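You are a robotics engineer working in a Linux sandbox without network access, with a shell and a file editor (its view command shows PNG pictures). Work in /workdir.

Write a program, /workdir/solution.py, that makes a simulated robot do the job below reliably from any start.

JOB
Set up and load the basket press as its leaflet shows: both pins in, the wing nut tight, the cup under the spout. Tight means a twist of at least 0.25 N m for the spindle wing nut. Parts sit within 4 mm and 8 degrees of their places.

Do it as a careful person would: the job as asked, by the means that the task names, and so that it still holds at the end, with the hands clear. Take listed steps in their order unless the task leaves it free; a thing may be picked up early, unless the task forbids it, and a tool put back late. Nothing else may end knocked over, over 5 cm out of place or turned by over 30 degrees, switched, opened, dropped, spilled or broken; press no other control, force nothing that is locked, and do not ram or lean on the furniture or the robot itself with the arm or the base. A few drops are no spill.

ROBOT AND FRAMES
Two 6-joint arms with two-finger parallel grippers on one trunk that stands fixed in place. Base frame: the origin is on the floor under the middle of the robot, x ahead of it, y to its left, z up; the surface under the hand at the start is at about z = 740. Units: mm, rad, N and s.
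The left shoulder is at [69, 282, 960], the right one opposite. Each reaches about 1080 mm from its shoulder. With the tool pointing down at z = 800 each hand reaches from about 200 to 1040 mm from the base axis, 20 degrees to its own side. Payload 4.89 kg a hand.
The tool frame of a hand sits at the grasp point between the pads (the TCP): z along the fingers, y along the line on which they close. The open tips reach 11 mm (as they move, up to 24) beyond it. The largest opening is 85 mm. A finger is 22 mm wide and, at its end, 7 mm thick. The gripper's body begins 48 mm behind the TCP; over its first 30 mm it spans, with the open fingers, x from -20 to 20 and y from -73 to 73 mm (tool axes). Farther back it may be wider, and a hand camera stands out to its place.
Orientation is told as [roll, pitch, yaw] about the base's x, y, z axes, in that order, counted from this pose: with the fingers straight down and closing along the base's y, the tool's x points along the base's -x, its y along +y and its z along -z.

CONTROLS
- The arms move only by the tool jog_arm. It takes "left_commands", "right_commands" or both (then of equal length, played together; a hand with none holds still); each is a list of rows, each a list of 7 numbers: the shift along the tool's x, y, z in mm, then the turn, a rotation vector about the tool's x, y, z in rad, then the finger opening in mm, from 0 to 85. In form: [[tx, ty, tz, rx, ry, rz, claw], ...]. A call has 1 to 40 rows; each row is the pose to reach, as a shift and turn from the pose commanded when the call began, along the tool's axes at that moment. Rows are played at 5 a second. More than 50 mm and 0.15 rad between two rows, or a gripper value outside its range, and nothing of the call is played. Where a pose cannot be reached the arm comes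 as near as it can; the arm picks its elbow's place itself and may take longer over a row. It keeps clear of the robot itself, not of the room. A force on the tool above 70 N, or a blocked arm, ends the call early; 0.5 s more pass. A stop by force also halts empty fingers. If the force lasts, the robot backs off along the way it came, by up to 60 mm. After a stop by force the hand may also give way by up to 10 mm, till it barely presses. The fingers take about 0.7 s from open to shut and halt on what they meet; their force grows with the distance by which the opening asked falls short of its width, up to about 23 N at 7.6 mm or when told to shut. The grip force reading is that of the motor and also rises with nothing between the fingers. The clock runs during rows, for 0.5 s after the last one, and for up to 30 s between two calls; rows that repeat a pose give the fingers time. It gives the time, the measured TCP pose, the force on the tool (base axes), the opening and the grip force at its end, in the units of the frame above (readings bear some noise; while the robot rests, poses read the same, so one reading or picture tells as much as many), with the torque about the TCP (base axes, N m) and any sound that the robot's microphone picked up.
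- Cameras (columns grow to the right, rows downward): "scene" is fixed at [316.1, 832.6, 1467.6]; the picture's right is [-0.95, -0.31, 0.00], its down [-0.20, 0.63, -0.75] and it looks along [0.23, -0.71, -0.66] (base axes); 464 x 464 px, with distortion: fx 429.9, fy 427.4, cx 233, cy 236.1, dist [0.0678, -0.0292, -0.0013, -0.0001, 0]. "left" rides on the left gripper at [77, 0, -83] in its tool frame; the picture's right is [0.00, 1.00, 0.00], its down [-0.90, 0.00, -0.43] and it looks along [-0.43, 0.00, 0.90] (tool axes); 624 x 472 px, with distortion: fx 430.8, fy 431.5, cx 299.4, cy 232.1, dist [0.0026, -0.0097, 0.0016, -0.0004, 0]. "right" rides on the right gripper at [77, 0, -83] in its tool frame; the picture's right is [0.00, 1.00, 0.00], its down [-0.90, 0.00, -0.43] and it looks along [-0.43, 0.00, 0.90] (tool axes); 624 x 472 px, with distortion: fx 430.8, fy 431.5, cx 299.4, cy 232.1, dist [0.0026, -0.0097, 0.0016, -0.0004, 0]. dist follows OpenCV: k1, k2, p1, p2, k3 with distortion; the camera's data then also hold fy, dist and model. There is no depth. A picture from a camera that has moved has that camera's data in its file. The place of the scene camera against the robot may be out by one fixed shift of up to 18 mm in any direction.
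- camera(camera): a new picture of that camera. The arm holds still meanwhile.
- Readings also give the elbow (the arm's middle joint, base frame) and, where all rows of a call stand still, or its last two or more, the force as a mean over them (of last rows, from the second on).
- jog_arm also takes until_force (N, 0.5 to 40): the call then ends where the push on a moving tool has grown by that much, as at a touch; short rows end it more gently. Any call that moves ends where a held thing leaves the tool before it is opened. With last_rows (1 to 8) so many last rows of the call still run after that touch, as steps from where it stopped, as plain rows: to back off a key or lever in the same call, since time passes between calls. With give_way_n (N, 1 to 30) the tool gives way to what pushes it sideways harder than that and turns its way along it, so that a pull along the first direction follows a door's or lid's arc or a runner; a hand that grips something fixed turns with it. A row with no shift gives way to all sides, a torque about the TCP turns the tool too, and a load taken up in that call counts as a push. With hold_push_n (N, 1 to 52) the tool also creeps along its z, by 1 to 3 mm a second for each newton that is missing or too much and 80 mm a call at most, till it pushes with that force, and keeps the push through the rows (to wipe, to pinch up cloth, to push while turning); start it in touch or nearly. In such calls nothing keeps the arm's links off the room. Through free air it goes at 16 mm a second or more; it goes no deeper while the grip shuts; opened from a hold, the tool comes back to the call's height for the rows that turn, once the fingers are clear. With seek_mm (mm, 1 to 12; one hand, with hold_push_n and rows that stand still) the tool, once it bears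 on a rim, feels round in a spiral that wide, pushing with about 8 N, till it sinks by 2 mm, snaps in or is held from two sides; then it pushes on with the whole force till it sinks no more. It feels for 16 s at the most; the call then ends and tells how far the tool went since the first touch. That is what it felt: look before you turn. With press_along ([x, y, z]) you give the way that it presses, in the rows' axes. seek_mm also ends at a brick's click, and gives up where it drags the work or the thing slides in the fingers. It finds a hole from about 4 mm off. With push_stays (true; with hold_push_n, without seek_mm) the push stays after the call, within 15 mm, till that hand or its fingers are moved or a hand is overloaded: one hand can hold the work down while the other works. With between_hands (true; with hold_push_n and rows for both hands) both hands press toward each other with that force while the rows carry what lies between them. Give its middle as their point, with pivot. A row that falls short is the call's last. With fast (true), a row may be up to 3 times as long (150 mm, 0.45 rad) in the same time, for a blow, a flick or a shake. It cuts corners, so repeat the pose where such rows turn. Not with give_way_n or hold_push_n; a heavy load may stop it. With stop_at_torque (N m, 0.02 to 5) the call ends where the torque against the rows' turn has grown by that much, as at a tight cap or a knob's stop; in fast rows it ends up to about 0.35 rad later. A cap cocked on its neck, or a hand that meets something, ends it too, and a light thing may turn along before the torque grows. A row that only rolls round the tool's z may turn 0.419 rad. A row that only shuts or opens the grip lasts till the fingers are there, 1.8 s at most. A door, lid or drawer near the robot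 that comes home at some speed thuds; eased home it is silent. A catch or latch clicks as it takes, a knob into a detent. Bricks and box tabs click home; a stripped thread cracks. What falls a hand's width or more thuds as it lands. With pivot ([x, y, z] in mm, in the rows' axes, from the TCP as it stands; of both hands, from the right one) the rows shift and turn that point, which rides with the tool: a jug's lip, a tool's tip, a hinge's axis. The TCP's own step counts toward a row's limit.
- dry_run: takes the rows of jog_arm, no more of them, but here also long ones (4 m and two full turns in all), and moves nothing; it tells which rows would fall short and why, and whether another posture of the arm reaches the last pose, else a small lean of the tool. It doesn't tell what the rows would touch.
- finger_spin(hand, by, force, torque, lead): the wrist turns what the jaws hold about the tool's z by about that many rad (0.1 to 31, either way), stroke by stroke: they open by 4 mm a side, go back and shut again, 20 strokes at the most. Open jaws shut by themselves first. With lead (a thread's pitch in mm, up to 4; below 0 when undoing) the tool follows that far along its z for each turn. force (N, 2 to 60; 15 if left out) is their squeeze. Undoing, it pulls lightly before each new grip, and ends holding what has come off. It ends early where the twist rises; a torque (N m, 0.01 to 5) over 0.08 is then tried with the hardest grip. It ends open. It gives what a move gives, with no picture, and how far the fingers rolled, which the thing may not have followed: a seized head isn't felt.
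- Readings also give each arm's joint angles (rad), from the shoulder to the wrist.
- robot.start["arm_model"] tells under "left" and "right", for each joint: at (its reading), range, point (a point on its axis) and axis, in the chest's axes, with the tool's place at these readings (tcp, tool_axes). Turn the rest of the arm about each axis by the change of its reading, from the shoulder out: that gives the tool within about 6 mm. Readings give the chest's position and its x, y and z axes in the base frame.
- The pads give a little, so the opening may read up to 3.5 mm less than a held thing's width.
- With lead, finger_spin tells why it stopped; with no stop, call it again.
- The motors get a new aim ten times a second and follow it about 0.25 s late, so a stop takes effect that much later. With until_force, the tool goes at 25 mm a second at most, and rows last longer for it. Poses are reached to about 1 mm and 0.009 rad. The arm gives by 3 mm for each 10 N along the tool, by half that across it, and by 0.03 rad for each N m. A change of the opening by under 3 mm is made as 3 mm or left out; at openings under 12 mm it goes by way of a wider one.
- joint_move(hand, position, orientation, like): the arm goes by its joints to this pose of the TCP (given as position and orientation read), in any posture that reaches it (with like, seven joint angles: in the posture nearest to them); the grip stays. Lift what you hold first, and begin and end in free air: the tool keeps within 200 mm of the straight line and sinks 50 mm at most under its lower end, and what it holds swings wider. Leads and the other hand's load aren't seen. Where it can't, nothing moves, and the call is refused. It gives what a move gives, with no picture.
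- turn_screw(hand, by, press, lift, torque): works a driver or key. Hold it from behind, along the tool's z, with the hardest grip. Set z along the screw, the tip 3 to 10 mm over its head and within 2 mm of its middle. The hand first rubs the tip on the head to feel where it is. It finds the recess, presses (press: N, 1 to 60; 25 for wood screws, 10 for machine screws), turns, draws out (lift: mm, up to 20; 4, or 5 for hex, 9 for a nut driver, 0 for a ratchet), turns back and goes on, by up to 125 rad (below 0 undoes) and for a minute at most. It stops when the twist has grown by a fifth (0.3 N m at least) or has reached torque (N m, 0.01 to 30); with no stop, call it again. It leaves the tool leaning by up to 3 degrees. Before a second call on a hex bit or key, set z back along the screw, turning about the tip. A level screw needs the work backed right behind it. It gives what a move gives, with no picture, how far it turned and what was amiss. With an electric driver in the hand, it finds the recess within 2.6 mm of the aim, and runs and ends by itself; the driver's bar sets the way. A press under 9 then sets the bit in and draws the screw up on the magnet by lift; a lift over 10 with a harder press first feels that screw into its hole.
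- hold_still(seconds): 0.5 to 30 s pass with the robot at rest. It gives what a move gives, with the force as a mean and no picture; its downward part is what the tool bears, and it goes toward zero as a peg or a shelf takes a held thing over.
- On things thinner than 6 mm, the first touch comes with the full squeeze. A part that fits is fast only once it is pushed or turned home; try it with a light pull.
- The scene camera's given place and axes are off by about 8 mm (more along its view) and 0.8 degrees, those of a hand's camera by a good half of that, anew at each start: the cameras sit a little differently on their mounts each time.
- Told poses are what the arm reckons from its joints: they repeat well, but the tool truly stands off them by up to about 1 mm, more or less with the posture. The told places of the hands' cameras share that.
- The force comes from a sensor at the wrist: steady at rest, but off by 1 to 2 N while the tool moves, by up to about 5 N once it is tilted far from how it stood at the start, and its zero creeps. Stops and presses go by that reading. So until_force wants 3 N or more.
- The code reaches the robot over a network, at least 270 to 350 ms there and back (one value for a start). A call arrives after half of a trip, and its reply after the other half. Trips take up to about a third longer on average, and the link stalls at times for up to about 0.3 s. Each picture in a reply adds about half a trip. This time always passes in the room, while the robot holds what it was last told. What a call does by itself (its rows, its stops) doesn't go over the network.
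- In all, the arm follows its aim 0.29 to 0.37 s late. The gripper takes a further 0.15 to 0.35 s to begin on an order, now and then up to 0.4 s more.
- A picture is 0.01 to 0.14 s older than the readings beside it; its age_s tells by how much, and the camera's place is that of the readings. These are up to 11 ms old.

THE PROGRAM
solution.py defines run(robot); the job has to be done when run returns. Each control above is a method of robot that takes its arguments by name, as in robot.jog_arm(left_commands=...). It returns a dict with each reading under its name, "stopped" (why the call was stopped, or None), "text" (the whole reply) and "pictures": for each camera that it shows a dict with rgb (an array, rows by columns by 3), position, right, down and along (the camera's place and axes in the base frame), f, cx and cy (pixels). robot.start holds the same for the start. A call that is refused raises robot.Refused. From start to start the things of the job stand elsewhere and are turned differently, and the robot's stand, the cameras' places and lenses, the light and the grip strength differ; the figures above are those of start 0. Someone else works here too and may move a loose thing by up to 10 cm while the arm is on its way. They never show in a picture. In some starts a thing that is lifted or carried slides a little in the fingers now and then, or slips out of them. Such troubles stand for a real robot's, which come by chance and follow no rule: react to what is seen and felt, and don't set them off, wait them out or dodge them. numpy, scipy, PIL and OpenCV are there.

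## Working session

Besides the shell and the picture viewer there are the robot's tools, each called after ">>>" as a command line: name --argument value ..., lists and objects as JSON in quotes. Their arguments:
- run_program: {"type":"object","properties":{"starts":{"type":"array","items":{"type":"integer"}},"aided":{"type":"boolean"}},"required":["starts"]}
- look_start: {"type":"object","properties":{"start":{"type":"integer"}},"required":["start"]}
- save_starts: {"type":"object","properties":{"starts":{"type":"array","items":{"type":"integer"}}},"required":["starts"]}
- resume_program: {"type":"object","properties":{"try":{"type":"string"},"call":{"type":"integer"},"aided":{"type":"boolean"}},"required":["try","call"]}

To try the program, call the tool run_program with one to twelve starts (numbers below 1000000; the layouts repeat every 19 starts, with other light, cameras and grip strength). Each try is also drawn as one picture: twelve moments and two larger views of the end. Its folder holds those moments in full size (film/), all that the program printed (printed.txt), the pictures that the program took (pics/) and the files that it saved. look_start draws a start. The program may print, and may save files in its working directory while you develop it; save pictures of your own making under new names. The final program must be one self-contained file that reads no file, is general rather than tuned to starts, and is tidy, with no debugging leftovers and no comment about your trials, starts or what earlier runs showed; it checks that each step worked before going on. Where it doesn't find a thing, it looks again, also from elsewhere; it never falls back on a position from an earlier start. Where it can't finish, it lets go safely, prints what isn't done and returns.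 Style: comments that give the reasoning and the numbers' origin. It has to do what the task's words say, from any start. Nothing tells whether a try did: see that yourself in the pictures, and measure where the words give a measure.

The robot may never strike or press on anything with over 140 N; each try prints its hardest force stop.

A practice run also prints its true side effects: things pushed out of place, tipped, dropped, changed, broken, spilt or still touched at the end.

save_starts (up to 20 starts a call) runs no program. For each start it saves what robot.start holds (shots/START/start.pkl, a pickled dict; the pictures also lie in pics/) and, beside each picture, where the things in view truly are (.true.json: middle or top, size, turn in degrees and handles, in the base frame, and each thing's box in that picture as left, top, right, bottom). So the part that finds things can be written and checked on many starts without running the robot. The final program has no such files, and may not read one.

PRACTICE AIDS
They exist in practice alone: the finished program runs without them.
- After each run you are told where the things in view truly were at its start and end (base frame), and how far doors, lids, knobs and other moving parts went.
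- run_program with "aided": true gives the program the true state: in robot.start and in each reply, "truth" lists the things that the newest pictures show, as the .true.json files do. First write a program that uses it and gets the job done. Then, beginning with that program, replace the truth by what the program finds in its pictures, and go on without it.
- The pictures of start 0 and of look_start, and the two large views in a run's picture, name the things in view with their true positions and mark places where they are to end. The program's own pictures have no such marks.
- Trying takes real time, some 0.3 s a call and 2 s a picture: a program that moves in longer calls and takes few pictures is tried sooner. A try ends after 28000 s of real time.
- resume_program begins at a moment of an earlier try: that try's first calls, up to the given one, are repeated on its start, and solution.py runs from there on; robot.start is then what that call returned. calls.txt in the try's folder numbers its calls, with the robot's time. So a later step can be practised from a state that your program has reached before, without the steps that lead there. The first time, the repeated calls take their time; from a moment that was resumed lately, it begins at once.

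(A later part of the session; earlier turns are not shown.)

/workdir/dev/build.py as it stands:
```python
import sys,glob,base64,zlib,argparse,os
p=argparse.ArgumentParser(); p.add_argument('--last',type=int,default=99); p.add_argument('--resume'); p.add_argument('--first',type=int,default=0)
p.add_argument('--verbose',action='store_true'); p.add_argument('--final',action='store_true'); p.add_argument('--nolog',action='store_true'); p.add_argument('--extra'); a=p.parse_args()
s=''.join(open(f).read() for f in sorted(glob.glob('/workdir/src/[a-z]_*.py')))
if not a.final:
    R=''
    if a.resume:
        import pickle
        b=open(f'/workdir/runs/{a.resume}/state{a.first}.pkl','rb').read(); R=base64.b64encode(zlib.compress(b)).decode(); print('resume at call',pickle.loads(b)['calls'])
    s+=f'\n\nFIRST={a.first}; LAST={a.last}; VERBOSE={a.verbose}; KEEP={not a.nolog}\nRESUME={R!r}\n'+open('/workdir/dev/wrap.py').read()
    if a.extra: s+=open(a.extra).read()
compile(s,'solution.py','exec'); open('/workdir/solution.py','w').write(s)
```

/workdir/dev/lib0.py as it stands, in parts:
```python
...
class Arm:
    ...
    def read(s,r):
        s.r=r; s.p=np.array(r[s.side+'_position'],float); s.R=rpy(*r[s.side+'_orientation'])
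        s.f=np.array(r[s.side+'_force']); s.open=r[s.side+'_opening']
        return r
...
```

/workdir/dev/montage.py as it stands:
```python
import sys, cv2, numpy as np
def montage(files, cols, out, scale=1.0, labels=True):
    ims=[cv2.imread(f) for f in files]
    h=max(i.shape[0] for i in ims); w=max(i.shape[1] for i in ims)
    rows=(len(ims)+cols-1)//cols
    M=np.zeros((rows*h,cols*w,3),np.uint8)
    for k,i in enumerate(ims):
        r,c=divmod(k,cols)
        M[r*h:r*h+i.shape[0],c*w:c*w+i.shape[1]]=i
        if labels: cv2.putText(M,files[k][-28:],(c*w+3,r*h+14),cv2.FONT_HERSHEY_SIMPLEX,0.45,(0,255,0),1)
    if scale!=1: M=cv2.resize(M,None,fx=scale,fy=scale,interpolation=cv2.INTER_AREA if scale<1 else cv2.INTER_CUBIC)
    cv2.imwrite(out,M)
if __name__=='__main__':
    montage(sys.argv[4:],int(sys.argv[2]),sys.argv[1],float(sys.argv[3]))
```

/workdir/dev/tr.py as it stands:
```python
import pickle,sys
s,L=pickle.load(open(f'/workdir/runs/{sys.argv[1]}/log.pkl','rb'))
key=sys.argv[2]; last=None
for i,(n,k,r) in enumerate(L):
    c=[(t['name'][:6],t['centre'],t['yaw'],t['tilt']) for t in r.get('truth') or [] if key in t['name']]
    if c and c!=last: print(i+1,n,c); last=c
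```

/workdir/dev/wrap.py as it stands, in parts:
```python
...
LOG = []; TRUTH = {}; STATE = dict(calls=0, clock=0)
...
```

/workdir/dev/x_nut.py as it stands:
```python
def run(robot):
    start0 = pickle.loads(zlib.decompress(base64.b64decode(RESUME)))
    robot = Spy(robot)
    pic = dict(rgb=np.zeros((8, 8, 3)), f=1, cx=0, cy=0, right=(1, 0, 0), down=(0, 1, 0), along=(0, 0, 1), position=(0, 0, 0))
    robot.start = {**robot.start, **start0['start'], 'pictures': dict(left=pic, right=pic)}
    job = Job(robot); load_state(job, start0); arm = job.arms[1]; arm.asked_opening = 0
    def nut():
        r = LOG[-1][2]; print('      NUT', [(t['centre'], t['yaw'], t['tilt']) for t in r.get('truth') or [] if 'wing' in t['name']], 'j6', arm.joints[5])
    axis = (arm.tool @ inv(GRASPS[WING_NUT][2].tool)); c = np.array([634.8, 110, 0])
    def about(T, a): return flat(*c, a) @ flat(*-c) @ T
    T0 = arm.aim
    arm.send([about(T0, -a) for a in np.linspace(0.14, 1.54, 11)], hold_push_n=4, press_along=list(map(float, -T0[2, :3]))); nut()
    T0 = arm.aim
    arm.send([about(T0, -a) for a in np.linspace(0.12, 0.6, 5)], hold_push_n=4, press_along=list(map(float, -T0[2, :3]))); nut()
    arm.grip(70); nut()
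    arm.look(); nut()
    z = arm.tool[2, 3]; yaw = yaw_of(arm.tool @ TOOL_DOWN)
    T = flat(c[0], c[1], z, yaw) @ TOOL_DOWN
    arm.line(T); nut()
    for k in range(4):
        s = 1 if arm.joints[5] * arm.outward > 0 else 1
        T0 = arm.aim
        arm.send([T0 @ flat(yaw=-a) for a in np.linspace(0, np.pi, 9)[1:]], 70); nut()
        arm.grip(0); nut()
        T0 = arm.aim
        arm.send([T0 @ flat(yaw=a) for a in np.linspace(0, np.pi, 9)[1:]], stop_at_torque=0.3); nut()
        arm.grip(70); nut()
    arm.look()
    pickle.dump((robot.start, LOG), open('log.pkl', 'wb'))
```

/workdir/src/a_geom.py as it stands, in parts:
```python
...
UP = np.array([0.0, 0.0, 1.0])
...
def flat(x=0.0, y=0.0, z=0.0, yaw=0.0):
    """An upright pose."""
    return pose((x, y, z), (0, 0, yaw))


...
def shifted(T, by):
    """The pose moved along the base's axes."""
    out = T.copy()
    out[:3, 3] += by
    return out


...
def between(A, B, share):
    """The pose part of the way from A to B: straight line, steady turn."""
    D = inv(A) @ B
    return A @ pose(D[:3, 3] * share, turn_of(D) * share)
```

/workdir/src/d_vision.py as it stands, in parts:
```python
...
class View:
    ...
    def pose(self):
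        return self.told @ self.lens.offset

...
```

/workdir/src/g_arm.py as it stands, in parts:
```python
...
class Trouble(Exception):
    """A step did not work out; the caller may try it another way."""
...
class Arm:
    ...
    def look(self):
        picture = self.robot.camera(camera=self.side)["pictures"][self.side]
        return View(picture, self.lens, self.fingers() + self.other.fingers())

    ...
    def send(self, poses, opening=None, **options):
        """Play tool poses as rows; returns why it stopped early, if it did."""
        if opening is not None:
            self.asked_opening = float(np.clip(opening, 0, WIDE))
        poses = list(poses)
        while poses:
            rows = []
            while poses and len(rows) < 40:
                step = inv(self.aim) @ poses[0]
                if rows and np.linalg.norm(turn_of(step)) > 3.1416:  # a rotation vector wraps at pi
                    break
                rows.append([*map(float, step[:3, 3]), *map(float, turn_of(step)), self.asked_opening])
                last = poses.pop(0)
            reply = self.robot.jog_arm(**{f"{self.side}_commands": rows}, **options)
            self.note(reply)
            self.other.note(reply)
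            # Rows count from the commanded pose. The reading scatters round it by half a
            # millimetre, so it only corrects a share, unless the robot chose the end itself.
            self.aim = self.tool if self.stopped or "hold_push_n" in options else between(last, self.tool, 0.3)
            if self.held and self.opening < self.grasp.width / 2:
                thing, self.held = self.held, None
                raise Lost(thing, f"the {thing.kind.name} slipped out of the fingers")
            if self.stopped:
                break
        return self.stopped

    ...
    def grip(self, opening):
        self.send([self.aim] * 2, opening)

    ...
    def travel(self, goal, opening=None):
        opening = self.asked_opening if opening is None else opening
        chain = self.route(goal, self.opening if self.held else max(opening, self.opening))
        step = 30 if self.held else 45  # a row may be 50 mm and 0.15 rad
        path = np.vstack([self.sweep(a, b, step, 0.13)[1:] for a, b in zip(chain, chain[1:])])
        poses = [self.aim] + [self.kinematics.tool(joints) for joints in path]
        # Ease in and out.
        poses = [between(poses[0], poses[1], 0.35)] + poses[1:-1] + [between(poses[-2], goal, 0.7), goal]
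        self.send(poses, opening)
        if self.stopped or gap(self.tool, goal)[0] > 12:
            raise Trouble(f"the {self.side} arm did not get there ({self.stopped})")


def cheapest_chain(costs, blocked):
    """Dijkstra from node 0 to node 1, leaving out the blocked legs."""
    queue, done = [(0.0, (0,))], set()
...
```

>>> resume_program --try "010_start3" --call 310 --aided true

```text
start 3: the program ran to its end; ended at 828 s after 22 calls; force stops 0; side effects: none; picture: runs/011_start3/film.png
truly, at the start (base frame, mm): black-hooped basket half middle [710.0, 289.0, 776.0], turned -89.0 degrees; silver-hooped basket half middle [533.0, 288.0, 776.0], turned 116.0 degrees; basket pin middle [835.0, -265.0, 747.0], turned -126.0 degrees; mash bag middle [409.0, 196.0, 766.0], turned 99.0 degrees; half-moon board middle [658.0, -96.0, 747.0], turned -35.0 degrees; press block middle [450.0, 78.0, 753.0], turned 0.0 degrees; basket pin middle [535.0, -111.0, 747.0], turned -167.0 degrees; mash bag middle [336.0, 462.0, 766.0], turned -68.0 degrees; half-moon board middle [414.0, -173.0, 747.0], turned 24.0 degrees; press block middle [419.0, -29.0, 753.0], turned -20.0 degrees; thrust plate middle [543.0, -199.0, 751.0], turned -107.0 degrees; must cup middle [561.0, 500.0, 761.0], turned 62.0 degrees; spindle wing nut middle [895.0, -111.0, 752.0], turned 87.0 degrees; star nut middle [639.0, 575.0, 750.0], turned -90.0 degrees; thrust collar middle [577.0, 575.0, 744.0], turned -90.0 degrees; press leaflet middle [860.0, 162.0, 873.0], turned -89.0 degrees
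truly, at the end (base frame, mm): black-hooped basket half middle [661.0, 110.0, 842.0], turned -90.0 degrees; silver-hooped basket half middle [609.0, 110.0, 842.0], turned 90.0 degrees; basket pin middle [635.0, 187.0, 860.0], turned 46.0 degrees; half-moon board middle [661.0, 112.0, 865.0], turned -89.0 degrees; press block middle [635.0, 131.0, 885.0], turned -90.0 degrees; basket pin middle [636.0, 33.0, 860.0], turned -150.0 degrees; half-moon board middle [609.0, 112.0, 865.0], turned 88.0 degrees; press block middle [634.0, 90.0, 885.0], turned 90.0 degrees; thrust plate middle [635.0, 110.0, 909.0], turned -107.0 degrees; must cup middle [561.0, 500.0, 761.0], turned 62.0 degrees; spindle wing nut middle [635.0, 110.0, 939.0], turned -126.0 degrees; press leaflet middle [860.0, 162.0, 873.0], turned -89.0 degrees; pin block middle [715.0, -205.0, 751.0], turned -90.0 degrees; thrust collar middle [495.0, 575.0, 744.0], turned -90.0 degrees; filter plate middle [475.0, 700.0, 746.0], turned -90.0 degrees
635.2 109.5 959.9] F [ 2.8 -1.4 -0.1] T [-0.06 -0.08 -0.02] op 28.1 36.6 
      NUT [([635.0, 110.0, 942.0], -126.0, 0)] j6 -0.438
[304 797s]     jog_arm right 8 {'stop_at_torque': 0.3} [635.3 109.9 959. ] F [ 2.7  0.8 -0.1] T [-0.05 -0.4   0.02] op 28.1 36.8 
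      NUT [([635.0, 110.0, 941.0], 54.0, 0)] j6 2.704
[305 799s]     jog_arm right 2 {} [633.7 110.1 959.1] F [-0.1  0.2  0.1] T [-0.02 -0.04 -0.01] op 70.3 0.0 
      NUT [([635.0, 110.0, 941.0], 54.0, 0)] j6 2.705
[306 802s]     jog_arm right 8 {} [634.  110.5 959.8] F [-0.1  0.1 -0.4] T [-0.02 -0.02  0.  ] op 70.7 0.0 
      NUT [([635.0, 110.0, 941.0], 54.0, 0)] j6 -0.44
[307 804s]     jog_arm right 2 {} [635.1 109.9 959.8] F [ 3.3 -1.8 -0.3] T [-0.02 -0.09  0.  ] op 28.1 36.7 
      NUT [([635.0, 110.0, 941.0], 54.0, 0)] j6 -0.44
[308 806s]     jog_arm right 8 {'stop_at_torque': 0.3} [635.3 109.9 959. ] F [ 3.2  0.9 -0.1] T [-0.08 -0.33  0.03] op 28.1 37.3 
      NUT [([635.0, 110.0, 941.0], -126.0, 0)] j6 2.7
[309 808s]     jog_arm right 2 {} [633.7 110.2 959.8] F [ 0.3  0.2 -0.2] T [-0.03  0.03 -0.01] op 70.3 0.1 
      NUT [([635.0, 110.0, 941.0], -126.0, 0)] j6 2.702
[310 811s]     jog_arm right 8 {} [633.8 110.3 959.9] F [-0.2 -0.1  0.4] T [ 0.03 -0.03  0.  ] op 70.3 0.1 
      NUT [([635.0, 110.0, 941.0], -126.0, 0)] j6 -0.443
[311 814s]     jog_arm right 2 {} [635.2 109.5 959.8] F [ 3.1 -1.5  0.2] T [-0.04 -0.07  0.  ] op 28.1 37.1 
      NUT [([635.0, 110.0, 941.0], -126.0, 0)] j6 -0.442
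[312 816s]     jog_arm right 8 {'stop_at_torque': 0.3} [635.2 110.1 959.1] F [ 2.9  0.2 -0.2] T [-0.08 -0.3   0.03] op 28.1 37.0 
      NUT [([635.0, 110.0, 940.0], 54.0, 0)] j6 2.698
[313 818s]     jog_arm right 2 {} [633.9 110.5 959.4] F [-0.1  0.5  0.1] T [-0.07 -0.02 -0.01] op 70.3 0.0 
      NUT [([635.0, 110.0, 940.0], 54.0, 0)] j6 2.7
[314 821s]     jog_arm right 8 {} [633.7 110.5 959.7] F [-0.1 -0.3  0. ] T [ 0.05 -0.02 -0.01] op 70.3 0.0 
      NUT [([635.0, 110.0, 940.0], 54.0, 0)] j6 -0.438
[315 823s]     jog_arm right 2 {} [635.1 109.6 959.7] F [ 3.9 -1.5  0.6] T [-0.08 -0.05  0.  ] op 28.1 37.3 
      NUT [([635.0, 110.0, 940.0], 54.0, 0)] j6 -0.438
[316 826s]     jog_arm right 8 {'stop_at_torque': 0.3} [635.3 109.9 959. ] F [ 3.2  1.1 -0.1] T [-0.09 -0.32  0.03] op 28.1 36.5 
      NUT [([635.0, 110.0, 939.0], -126.0, 0)] j6 2.7
[317 828s]     jog_arm right 2 {} [633.3 110.3 959.4] F [-0.1  0.2 -0.1] T [-0.03 -0.01 -0.01] op 70.3 0.0 
      NUT [([635.0, 110.0, 939.0], -126.0, 0)] j6 2.704
```

```bash
cd /workdir; ls runs | tail -3; cat $(ls -d runs/* | tail -1)/printed.txt | cut -c1-250
```

```text
010_start4
010_start7
011_start3
[297 782s]     jog_arm right 11 {'hold_push_n': 4, 'press_along': [0.20943782636787733, 0.008800278887704974, 0.9777823643213235]} [635.1 111.8 961.2] F [ 2.9 -3.   3.1] T [-0.32 -0.12  0.01] op 28.1 36.8 
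      NUT [([635.0, 110.0, 943.0], -91.0, 0)] j6 2.168
[298 784s]     jog_arm right 5 {'hold_push_n': 4, 'press_along': [0.20454611894254915, 0.004894264246488228, 0.9788446921769693]} [635.9 111.3 961.2] F [ 2.9 -2.8  0.7] T [-0.18 -0.16  0.03] op 28.1 37.2 
      NUT [([635.0, 110.0, 942.0], -126.0, 0)] j6 2.737
[299 787s]     jog_arm right 2 {} [635.9 111.3 961.2] F [0.  1.1 0.3] T [-0.14  0.    0.  ] op 70.3 0.1 
      NUT [([635.0, 110.0, 942.0], -126.0, 0)] j6 2.737
      NUT [([635.0, 110.0, 942.0], -126.0, 0)] j6 2.737
[301 789s]     jog_arm right 2 {} [633.6 110.7 959.4] F [ 0.3  0.1 -0.3] T [ 0.01  0.04 -0.02] op 70.3 0.1 
      NUT [([635.0, 110.0, 942.0], -126.0, 0)] j6 2.702
[302 792s]     jog_arm right 8 {} [634.2 110.5 959.6] F [ 0.3  0.  -0.2] T [ 0.    0.05 -0.02] op 70.3 0.1 
      NUT [([635.0, 110.0, 942.0], -126.0, 0)] j6 -0.438
[303 794s]     jog_arm right 2 {} [635.2 109.5 959.9] F [ 2.8 -1.4 -0.1] T [-0.06 -0.08 -0.02] op 28.1 36.6 
      NUT [([635.0, 110.0, 942.0], -126.0, 0)] j6 -0.438
[304 797s]     jog_arm right 8 {'stop_at_torque': 0.3} [635.3 109.9 959. ] F [ 2.7  0.8 -0.1] T [-0.05 -0.4   0.02] op 28.1 36.8 
      NUT [([635.0, 110.0, 941.0], 54.0, 0)] j6 2.704
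[305 799s]     jog_arm right 2 {} [633.7 110.1 959.1] F [-0.1  0.2  0.1] T [-0.02 -0.04 -0.01] op 70.3 0.0 
      NUT [([635.0, 110.0, 941.0], 54.0, 0)] j6 2.705
[306 802s]     jog_arm right 8 {} [634.  110.5 959.8] F [-0.1  0.1 -0.4] T [-0.02 -0.02  0.  ] op 70.7 0.0 
      NUT [([635.0, 110.0, 941.0], 54.0, 0)] j6 -0.44
[307 804s]     jog_arm right 2 {} [635.1 109.9 959.8] F [ 3.3 -1.8 -0.3] T [-0.02 -0.09  0.  ] op 28.1 36.7 
      NUT [([635.0, 110.0, 941.0], 54.0, 0)] j6 -0.44
[308 806s]     jog_arm right 8 {'stop_at_torque': 0.3} [635.3 109.9 959. ] F [ 3.2  0.9 -0.1] T [-0.08 -0.33  0.03] op 28.1 37.3 
      NUT [([635.0, 110.0, 941.0], -126.0, 0)] j6 2.7
[309 808s]     jog_arm right 2 {} [633.7 110.2 959.8] F [ 0.3  0.2 -0.2] T [-0.03  0.03 -0.01] op 70.3 0.1 
      NUT [([635.0, 110.0, 941.0], -126.0, 0)] j6 2.702
[310 811s]     jog_arm right 8 {} [633.8 110.3 959.9] F [-0.2 -0.1  0.4] T [ 0.03 -0.03  0.  ] op 70.3 0.1 
      NUT [([635.0, 110.0, 941.0], -126.0, 0)] j6 -0.443
[311 814s]     jog_arm right 2 {} [635.2 109.5 959.8] F [ 3.1 -1.5  0.2] T [-0.04 -0.07  0.  ] op 28.1 37.1 
      NUT [([635.0, 110.0, 941.0], -126.0, 0)] j6 -0.442
[312 816s]     jog_arm right 8 {'stop_at_torque': 0.3} [635.2 110.1 959.1] F [ 2.9  0.2 -0.2] T [-0.08 -0.3   0.03] op 28.1 37.0 
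      NUT [([635.0, 110.0, 940.0], 54.0, 0)] j6 2.698
[313 818s]     jog_arm right 2 {} [633.9 110.5 959.4] F [-0.1  0.5  0.1] T [-0.07 -0.02 -0.01] op 70.3 0.0 
      NUT [([635.0, 110.0, 940.0], 54.0, 0)] j6 2.7
[314 821s]     jog_arm right 8 {} [633.7 110.5 959.7] F [-0.1 -0.3  0. ] T [ 0.05 -0.02 -0.01] op 70.3 0.0 
      NUT [([635.0, 110.0, 940.0], 54.0, 0)] j6 -0.438
[315 823s]     jog_arm right 2 {} [635.1 109.6 959.7] F [ 3.9 -1.5  0.6] T [-0.08 -0.05  0.  ] op 28.1 37.3 
      NUT [([635.0, 110.0, 940.0], 54.0, 0)] j6 -0.438
[316 826s]     jog_arm right 8 {'stop_at_torque': 0.3} [635.3 109.9 959. ] F [ 3.2  1.1 -0.1] T [-0.09 -0.32  0.03] op 28.1 36.5 
      NUT [([635.0, 110.0, 939.0], -126.0, 0)] j6 2.7
[317 828s]     jog_arm right 2 {} [633.3 110.3 959.4] F [-0.1  0.2 -0.1] T [-0.03 -0.01 -0.01] op 70.3 0.0 
      NUT [([635.0, 110.0, 939.0], -126.0, 0)] j6 2.704
```

```bash
cd /workdir; python - <<'E'
p='src/g_arm.py'; s=open(p).read()
a=s.index("            # Rows count from the commanded pose."); b=s.index("            if self.held and self.opening <")
s=s[:a]+'''            self.aim = self.tool if self.stopped or "hold_push_n" in options else last
'''+s[b:]
s=s.replace('''            raise Trouble(f"the {self.side} arm did not get there ({self.stopped})")
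''','''            raise Trouble(f"the {self.side} arm did not get there ({self.stopped})")
        # Rows count from the commanded pose, which is not told after a stop. In free air the
        # reading lies within half a millimetre of it, which keeps the aim from drifting.
        self.aim = between(self.aim, self.tool, 0.5)
''')
open(p,'w').write(s)
s=open('dev/x_nut.py').read()
a=s.index("    for k in range(4):")
s=s[:a]+'''    for k in range(20):
        T0 = shifted(T, -0.75 * k * UP)
        arm.send([T0 @ flat(yaw=-a) for a in np.linspace(0, np.pi, 9)[1:]], 68)
        arm.grip(0); t0 = arm.torque[2]
        T0 = arm.aim; n = 8 if k < 10 else 16
        stopped = arm.send([shifted(T0, -0.75 * a / np.pi * UP) @ flat(yaw=a) for a in np.linspace(0, np.pi, n + 1)[1:]], stop_at_torque=0.1); nut()
        if stopped: break
        arm.grip(68)
    print(LOG[-1][2]['text'][-400:])
    arm.look()
    for k in range(30):
        if arm.joints[5] > 2.9:
            arm.grip(68); T0 = arm.aim
            arm.send([T0 @ flat(yaw=-a) for a in np.linspace(0, np.pi, 9)[1:]], 68); arm.grip(0)
        arm.send([arm.aim @ flat(yaw=0.08)] * 2); nut()
        if abs(arm.torque[2]) > 2.5 or 'sound' in LOG[-1][2].get('text', ''): break
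    arm.grip(68)
    arm.look()
    pickle.dump((robot.start, LOG), open('log.pkl', 'wb'))
'''
open('dev/x_nut.py','w').write(s)
E
python dev/build.py --verbose --resume 010_start3 --first 11 --extra dev/x_nut.py
```

```text
resume at call 296
```

>>> resume_program --try "010_start3" --call 310 --aided true

```text
start 3: the program ran to its end; ended at 942 s after 74 calls; force stops 0; side effects: none; picture: runs/012_start3/film.png
truly, at the start (base frame, mm): black-hooped basket half middle [710.0, 289.0, 776.0], turned -89.0 degrees; silver-hooped basket half middle [533.0, 288.0, 776.0], turned 116.0 degrees; basket pin middle [835.0, -265.0, 747.0], turned -126.0 degrees; mash bag middle [409.0, 196.0, 766.0], turned 99.0 degrees; half-moon board middle [658.0, -96.0, 747.0], turned -35.0 degrees; press block middle [450.0, 78.0, 753.0], turned 0.0 degrees; basket pin middle [535.0, -111.0, 747.0], turned -167.0 degrees; mash bag middle [336.0, 462.0, 766.0], turned -68.0 degrees; half-moon board middle [414.0, -173.0, 747.0], turned 24.0 degrees; press block middle [419.0, -29.0, 753.0], turned -20.0 degrees; thrust plate middle [543.0, -199.0, 751.0], turned -107.0 degrees; must cup middle [561.0, 500.0, 761.0], turned 62.0 degrees; spindle wing nut middle [895.0, -111.0, 752.0], turned 87.0 degrees; star nut middle [639.0, 575.0, 750.0], turned -90.0 degrees; thrust collar middle [577.0, 575.0, 744.0], turned -90.0 degrees; press leaflet middle [860.0, 162.0, 873.0], turned -89.0 degrees
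truly, at the end (base frame, mm): black-hooped basket half middle [661.0, 110.0, 842.0], turned -90.0 degrees; silver-hooped basket half middle [609.0, 110.0, 842.0], turned 90.0 degrees; basket pin middle [635.0, 187.0, 860.0], turned 46.0 degrees; half-moon board middle [661.0, 112.0, 865.0], turned -89.0 degrees; press block middle [635.0, 131.0, 885.0], turned -90.0 degrees; basket pin middle [636.0, 33.0, 860.0], turned -150.0 degrees; mash bag middle [661.0, 106.0, 832.0], turned -93.0 degrees; half-moon board middle [609.0, 112.0, 865.0], turned 88.0 degrees; press block middle [634.0, 90.0, 885.0], turned 90.0 degrees; thrust plate middle [635.0, 110.0, 909.0], turned -107.0 degrees; must cup middle [561.0, 500.0, 761.0], turned 62.0 degrees; spindle wing nut middle [635.0, 110.0, 932.0], turned -83.0 degrees; press leaflet middle [860.0, 162.0, 873.0], turned -89.0 degrees; pin block middle [715.0, -205.0, 751.0], turned -90.0 degrees; thrust collar middle [495.0, 575.0, 744.0], turned -90.0 degrees; filter plate middle [475.0, 700.0, 746.0], turned -90.0 degrees
110.4 950.4] F [ 1.   0.4 -0.2] T [ 0.06 -0.12  0.28] op 25.9 36.9 
      NUT [([635.0, 110.0, 932.0], -40.0, 0)] j6 1.653
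[355 921s]     jog_arm right 2 {} [634.8 110.5 950.4] F [-0.4  0.1  0.8] T [-0.16  0.06  0.39] op 25.9 37.1 
      NUT [([635.0, 110.0, 932.0], -44.0, 0)] j6 1.735
[356 922s]     jog_arm right 2 {} [634.8 110.6 950.3] F [0.4 0.6 0. ] T [ 0.08 -0.26  0.48] op 25.9 36.6 
      NUT [([635.0, 110.0, 932.0], -48.0, 0)] j6 1.805
[357 923s]     jog_arm right 2 {} [634.9 110.5 950.3] F [1.  2.8 0.1] T [-0.05  0.11  0.67] op 25.9 36.8 
      NUT [([635.0, 110.0, 932.0], -52.0, 0)] j6 1.885
[358 925s]     jog_arm right 2 {} [634.8 110.4 950.3] F [ 1.   2.  -0.5] T [ 0.09 -0.07  0.65] op 26.3 36.4 
      NUT [([635.0, 110.0, 932.0], -55.0, 0)] j6 1.965
[359 926s]     jog_arm right 2 {} [634.9 110.4 950.3] F [ 0.8  0.1 -0.5] T [0.01 0.1  0.57] op 26.6 36.7 
      NUT [([635.0, 110.0, 932.0], -55.0, 0)] j6 2.046
[360 928s]     jog_arm right 2 {} [634.9 110.3 950.2] F [ 0.1 -0.4  0.5] T [-0.04  0.03  0.59] op 27.4 37.0 
      NUT [([635.0, 110.0, 932.0], -55.0, 0)] j6 2.124
[361 929s]     jog_arm right 2 {} [634.9 110.  950.2] F [ 0.5 -0.5 -0.4] T [0.15 0.33 0.96] op 27.8 37.0 
      NUT [([635.0, 110.0, 932.0], -58.0, 0)] j6 2.194
[362 930s]     jog_arm right 2 {} [634.9 109.9 950.2] F [ 0.4 -1.4  0.5] T [0.37 0.47 1.02] op 28.1 37.0 
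      NUT [([635.0, 110.0, 932.0], -61.0, 0)] j6 2.271
[363 932s]     jog_arm right 2 {} [634.9 109.9 950.2] F [-0.9  0.9  0.1] T [-0.24 -0.18  1.46] op 28.1 37.0 
      NUT [([635.0, 110.0, 932.0], -65.0, 0)] j6 2.342
[364 933s]     jog_arm right 2 {} [634.8 109.9 950.1] F [ 1.1 -0.9 -0.2] T [0.51 0.45 1.43] op 28.5 36.5 
      NUT [([635.0, 110.0, 932.0], -69.0, 0)] j6 2.416
[365 935s]     jog_arm right 2 {} [634.9 109.9 950.1] F [-0.8  1.4 -0.3] T [-0.12 -0.23  1.97] op 28.5 37.2 
      NUT [([635.0, 110.0, 932.0], -73.0, 0)] j6 2.489
[366 936s]     jog_arm right 2 {} [634.9 110.  950.1] F [-0.1  0.  -0.4] T [0.39 0.14 2.2 ] op 28.9 36.8 
      NUT [([635.0, 110.0, 932.0], -77.0, 0)] j6 2.566
[367 938s]     jog_arm right 2 {} [634.8 110.1 950. ] F [ 0.2 -0.2  0. ] T [-0.45 -0.27  2.33] op 29.6 36.9 
      NUT [([635.0, 110.0, 932.0], -80.0, 0)] j6 2.632
[368 939s]     jog_arm right 2 {} [634.8 110.2 950. ] F [ 0.6 -0.3 -0.4] T [0.35 0.09 2.61] op 30.0 36.5 
      NUT [([635.0, 110.0, 932.0], -83.0, 0)] j6 2.704
[369 941s]     jog_arm right 2 {} [634.9 110.2 949.9] F [0.4 0.6 0.3] T [-0.09  0.05 -0.01] op 68.5 0.1
```

```bash
cd /workdir; cat $(ls -d runs/* | tail -1)/printed.txt | grep -v "right [28] {} .*op 68" | cut -c1-170 | awk '/NUT/{printf "%s\n",$0;next}{printf "%s",$0}' | sed 's/jog_arm right//; s/  */ /g' | tail -48
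```

```text
[297 782s] 11 {'hold_push_n': 4, 'press_along': [0.20943782636787733, 0.008800278887704974, 0.9777823643213235]} [635.1 111.8 961.2] F [ 2.9 -3. 3.1] NUT [([635.0, 110.0, 943.0], -91.0, 0)] j6 2.168
[298 784s] 5 {'hold_push_n': 4, 'press_along': [0.20454611894254915, 0.004894264246488228, 0.9788446921769693]} [635.9 111.3 961.2] F [ 2.9 -2.8 0.7] T NUT [([635.0, 110.0, 942.0], -126.0, 0)] j6 2.737
[299 787s] 2 {} [635.9 111.3 961.2] F [0. 1.1 0.3] T [-0.14 0. 0. ] op 70.3 0.1 NUT [([635.0, 110.0, 942.0], -126.0, 0)] j6 2.737
 NUT [([635.0, 110.0, 942.0], -126.0, 0)] j6 2.737
[301 789s] 2 {} [633.6 110.7 959.4] F [ 0.3 0.1 -0.3] T [ 0.01 0.04 -0.02] op 70.3 0.1 NUT [([635.0, 110.0, 942.0], -126.0, 0)] j6 2.702
[302 792s] 8 {} [634.2 110.5 959.7] F [ 0.3 0. -0.3] T [ 0. 0.05 -0.02] op 67.3 0.1 [303 794s] jog_arm right 2 {} [635.2 109.5 959.8] F [ 3.1 -1.7 0.1] T [-0.01 -0.05 -0.02] op 28.1 37.0 [304 797s] jog_arm right 8 {'stop_at_torque': 0.1} [635.3 110.1 958.9] F [3.3 0.6 0.1] T [-0.05 -0.26 0.02] op 28.1 36.6 NUT [([635.0, 110.0, 941.0], 54.0, 0)] j6 2.702
[307 804s] 2 {} [635.1 109.7 958.8] F [ 3.6 -1.5 -0.2] T [-0.06 -0.06 -0.01] op 28.1 36.5 [308 807s] jog_arm right 8 {'stop_at_torque': 0.1} [635.2 110.1 957.9] F [5.6 0.3 0.4] T [-0.04 -0.23 0.03] op 28.1 37.2 NUT [([635.0, 110.0, 941.0], -126.0, 0)] j6 2.702
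[311 814s] 2 {} [635. 109.6 958.2] F [ 3.3 -1.7 0. ] T [-0.06 -0.12 0. ] op 28.1 37.0 [312 817s] jog_arm right 8 {'stop_at_torque': 0.1} [635.3 109.9 957.2] F [3. 0.5 0.1] T [-0.08 -0.27 0.02] op 28.1 36.5 NUT [([635.0, 110.0, 940.0], 55.0, 0)] j6 2.702
[315 824s] 2 {} [634.9 109.4 957.5] F [ 2.2 -3.1 0.3] T [ 0.03 -0.05 0.02] op 28.1 36.6 [316 827s] jog_arm right 8 {'stop_at_torque': 0.1} [635.2 110.3 956.4] F [ 2.8 -0.4 -0.1] T [-0.05 -0.28 0.04] op 28.1 37.0 NUT [([635.0, 110.0, 939.0], -126.0, 0)] j6 2.704
[319 834s] 2 {} [635.3 109.9 957. ] F [ 3.9 -2.2 -0.1] T [ 0.02 -0.03 -0.01] op 28.1 36.5 [320 837s] jog_arm right 8 {'stop_at_torque': 0.1} [635.2 109.8 955.7] F [ 1.4 -3.1 1.3] T [-0.05 -0.25 0.04] op 28.1 36.9 NUT [([635.0, 110.0, 938.0], 54.0, 0)] j6 2.697
[323 844s] 2 {} [634.9 109.6 955.5] F [ 3.3 -1.7 0.1] T [-0.06 -0.08 -0.01] op 28.1 37.2 [324 846s] jog_arm right 8 {'stop_at_torque': 0.1} [635.2 110. 954.6] F [ 2.3 -0.1 0.1] T [-0.12 -0.28 0.03] op 28.1 36.8 NUT [([635.0, 110.0, 937.0], -126.0, 0)] j6 2.7
[327 854s] 2 {} [634.9 109.6 955. ] F [ 2.7 -1.9 -0.3] T [ 0.03 -0.03 -0.02] op 28.1 37.1 [328 857s] jog_arm right 8 {'stop_at_torque': 0.1} [635.2 110.1 954.1] F [ 4.3 -0.5 -0.1] T [ 0.01 -0.25 0.03] op 28.1 37.1 NUT [([635.0, 110.0, 936.0], 54.0, 0)] j6 2.705
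[331 864s] 2 {} [634.8 109.6 954. ] F [ 2. -2.9 -0.4] T [0.01 0. 0. ] op 28.1 36.5 [332 867s] jog_arm right 8 {'stop_at_torque': 0.1} [635.4 110. 953. ] F [5.4 0.5 0.2] T [-0.13 -0.27 0.04] op 28.1 36.2 NUT [([635.0, 110.0, 935.0], -127.0, 0)] j6 2.709
[335 874s] 2 {} [634.8 109.5 953.6] F [ 3.4 -1.5 0.5] T [-0.1 -0.09 0. ] op 28.1 37.0 [336 877s] jog_arm right 8 {'stop_at_torque': 0.1} [635.2 110.1 952.7] F [ 5.5 1.4 -0.8] T [-0.21 -0.28 0.03] op 28.1 36.6 NUT [([635.0, 110.0, 934.0], 53.0, 0)] j6 2.7
[339 885s] 2 {} [635.1 109.7 952.3] F [ 2.4 -1.3 0.5] T [-0.01 0.1 0.03] op 28.1 36.8 [340 888s] jog_arm right 8 {'stop_at_torque': 0.1} [635.2 110. 951.4] F [ 5.5 0.9 -0.1] T [-0.2 -0.32 0.03] op 28.1 37.0 NUT [([635.0, 110.0, 933.0], -127.0, 0)] j6 2.7
[343 895s] 2 {} [635. 109.3 951.6] F [ 3. -3.3 0.3] T [-0.17 -0.17 0.03] op 28.1 37.0 [344 899s] jog_arm right 16 {'stop_at_torque': 0.1} [635.1 110.3 950.7] F [ 5.5 0.6 -0.3] T [-0.09 -0.22 0.04] op 28.1 36.6 NUT [([635.0, 110.0, 932.0], 53.0, 0)] j6 2.704
[347 907s] 2 {} [635.1 109.6 950.9] F [ 2.7 -3. -0.3] T [ 0.06 0.09 -0.04] op 27.8 36.7 [348 912s] jog_arm right 16 {'stop_at_torque': 0.1} [633.7 111.1 950.6] F [-2.4 2.5 0.9] T [ 0.01 0.08 -0.21] op 28.1 36.6 stopped in row 11 (right hand): the torq NUT [([635.0, 110.0, 932.0], -36.0, 0)] j6 1.279
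p_force: 36.6right_joint angles: [0.572, 0.744, 0.0, 1.031, 1.77, 1.562, 1.279]right_elbow: [298.0, -258.1, 1273.2]right joints allow a turn about the tool's z of: [1.745, -4.189]chest position: [-0.0, 0.3, 960.0]chest axes: [[1.0, 0.0, 0.0], [0.0, 1.0, -0.0001], [0.0, 0.0001, 1.0]]stopped in row 11 (right hand): the torque grew by the amount asked; the commanded pose is now the measured one[350 914s] 2 {} [634.4 110.4 950.3] F [-1.7 2.1 0.6] T [0.03 0.02 0.14] op 27.8 36.9 NUT [([635.0, 110.0, 932.0], -35.0, 0)] j6 1.337
[351 915s] 2 {} [634.7 110.2 950.4] F [-0.2 0.1 -0.3] T [-0.01 0.01 0.07] op 27.4 37.0 NUT [([635.0, 110.0, 932.0], -35.0, 0)] j6 1.419
[352 916s] 2 {} [634.8 110.2 950.4] F [-0.1 0.7 0.1] T [-0.11 0. -0.06] op 26.3 36.5 NUT [([635.0, 110.0, 932.0], -35.0, 0)] j6 1.504
[353 918s] 2 {} [634.8 110.3 950.4] F [0.5 0.2 0.1] T [-0.04 -0.04 0.24] op 25.9 36.7 NUT [([635.0, 110.0, 932.0], -36.0, 0)] j6 1.573
[354 919s] 2 {} [634.8 110.4 950.4] F [ 1. 0.4 -0.2] T [ 0.06 -0.12 0.28] op 25.9 36.9 NUT [([635.0, 110.0, 932.0], -40.0, 0)] j6 1.653
[355 921s] 2 {} [634.8 110.5 950.4] F [-0.4 0.1 0.8] T [-0.16 0.06 0.39] op 25.9 37.1 NUT [([635.0, 110.0, 932.0], -44.0, 0)] j6 1.735
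[356 922s] 2 {} [634.8 110.6 950.3] F [0.4 0.6 0. ] T [ 0.08 -0.26 0.48] op 25.9 36.6 NUT [([635.0, 110.0, 932.0], -48.0, 0)] j6 1.805
[357 923s] 2 {} [634.9 110.5 950.3] F [1. 2.8 0.1] T [-0.05 0.11 0.67] op 25.9 36.8 NUT [([635.0, 110.0, 932.0], -52.0, 0)] j6 1.885
[358 925s] 2 {} [634.8 110.4 950.3] F [ 1. 2. -0.5] T [ 0.09 -0.07 0.65] op 26.3 36.4 NUT [([635.0, 110.0, 932.0], -55.0, 0)] j6 1.965
[359 926s] 2 {} [634.9 110.4 950.3] F [ 0.8 0.1 -0.5] T [0.01 0.1 0.57] op 26.6 36.7 NUT [([635.0, 110.0, 932.0], -55.0, 0)] j6 2.046
[360 928s] 2 {} [634.9 110.3 950.2] F [ 0.1 -0.4 0.5] T [-0.04 0.03 0.59] op 27.4 37.0 NUT [([635.0, 110.0, 932.0], -55.0, 0)] j6 2.124
[361 929s] 2 {} [634.9 110. 950.2] F [ 0.5 -0.5 -0.4] T [0.15 0.33 0.96] op 27.8 37.0 NUT [([635.0, 110.0, 932.0], -58.0, 0)] j6 2.194
[362 930s] 2 {} [634.9 109.9 950.2] F [ 0.4 -1.4 0.5] T [0.37 0.47 1.02] op 28.1 37.0 NUT [([635.0, 110.0, 932.0], -61.0, 0)] j6 2.271
[363 932s] 2 {} [634.9 109.9 950.2] F [-0.9 0.9 0.1] T [-0.24 -0.18 1.46] op 28.1 37.0 NUT [([635.0, 110.0, 932.0], -65.0, 0)] j6 2.342
[364 933s] 2 {} [634.8 109.9 950.1] F [ 1.1 -0.9 -0.2] T [0.51 0.45 1.43] op 28.5 36.5 NUT [([635.0, 110.0, 932.0], -69.0, 0)] j6 2.416
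[365 935s] 2 {} [634.9 109.9 950.1] F [-0.8 1.4 -0.3] T [-0.12 -0.23 1.97] op 28.5 37.2 NUT [([635.0, 110.0, 932.0], -73.0, 0)] j6 2.489
[366 936s] 2 {} [634.9 110. 950.1] F [-0.1 0. -0.4] T [0.39 0.14 2.2 ] op 28.9 36.8 NUT [([635.0, 110.0, 932.0], -77.0, 0)] j6 2.566
[367 938s] 2 {} [634.8 110.1 950. ] F [ 0.2 -0.2 0. ] T [-0.45 -0.27 2.33] op 29.6 36.9 NUT [([635.0, 110.0, 932.0], -80.0, 0)] j6 2.632
[368 939s] 2 {} [634.8 110.2 950. ] F [ 0.6 -0.3 -0.4] T [0.35 0.09 2.61] op 30.0 36.5 NUT [([635.0, 110.0, 932.0], -83.0, 0)] j6 2.704
```

```bash
cd /workdir; python dev/montage.py view/a.png 4 0.7 $(ls runs/010_start3/fit_*pin.png | head -8); python dev/tr.py 010_start3 "basket pin" | awk '$1>80' | cut -c1-150 | head -22
```

```text
91 jog_arm [('basket', [835.0, -265.0, 747.0], -126.0, 90), ('basket', [535.0, -111.0, 837.0], -167.0, 91)]
92 jog_arm [('basket', [835.0, -265.0, 747.0], -126.0, 90), ('basket', [635.0, 33.0, 982.0], -150.0, 0)]
94 jog_arm [('basket', [835.0, -265.0, 747.0], -126.0, 90), ('basket', [635.0, 34.0, 982.0], -150.0, 2)]
95 jog_arm [('basket', [835.0, -265.0, 747.0], -126.0, 90), ('basket', [635.0, 35.0, 901.0], -150.0, 2)]
97 jog_arm [('basket', [835.0, -265.0, 747.0], -126.0, 90), ('basket', [635.0, 34.0, 901.0], -150.0, 2)]
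98 jog_arm [('basket', [835.0, -265.0, 747.0], -126.0, 90), ('basket', [635.0, 33.0, 860.0], -150.0, 2)]
99 jog_arm [('basket', [835.0, -265.0, 747.0], -126.0, 90), ('basket', [635.0, 33.0, 860.0], -150.0, 0)]
109 jog_arm [('basket', [835.0, -266.0, 747.0], -127.0, 90), ('basket', [635.0, 33.0, 860.0], -150.0, 0)]
110 jog_arm [('basket', [835.0, -266.0, 837.0], -127.0, 90), ('basket', [635.0, 33.0, 860.0], -150.0, 0)]
111 jog_arm [('basket', [651.0, 180.0, 975.0], 42.0, 5), ('basket', [635.0, 33.0, 860.0], -150.0, 0)]
112 jog_arm [('basket', [633.0, 187.0, 977.0], 46.0, 1), ('basket', [635.0, 33.0, 860.0], -150.0, 0)]
113 camera [('basket', [633.0, 187.0, 976.0], 46.0, 1), ('basket', [635.0, 33.0, 860.0], -150.0, 0)]
114 jog_arm [('basket', [634.0, 187.0, 977.0], 45.0, 2), ('basket', [635.0, 33.0, 860.0], -150.0, 0)]
115 jog_arm [('basket', [635.0, 187.0, 896.0], 45.0, 2), ('basket', [635.0, 33.0, 860.0], -150.0, 0)]
118 jog_arm [('basket', [635.0, 187.0, 860.0], 45.0, 2), ('basket', [635.0, 33.0, 860.0], -150.0, 0)]
119 jog_arm [('basket', [635.0, 187.0, 860.0], 46.0, 0), ('basket', [636.0, 33.0, 860.0], -150.0, 0)]
```

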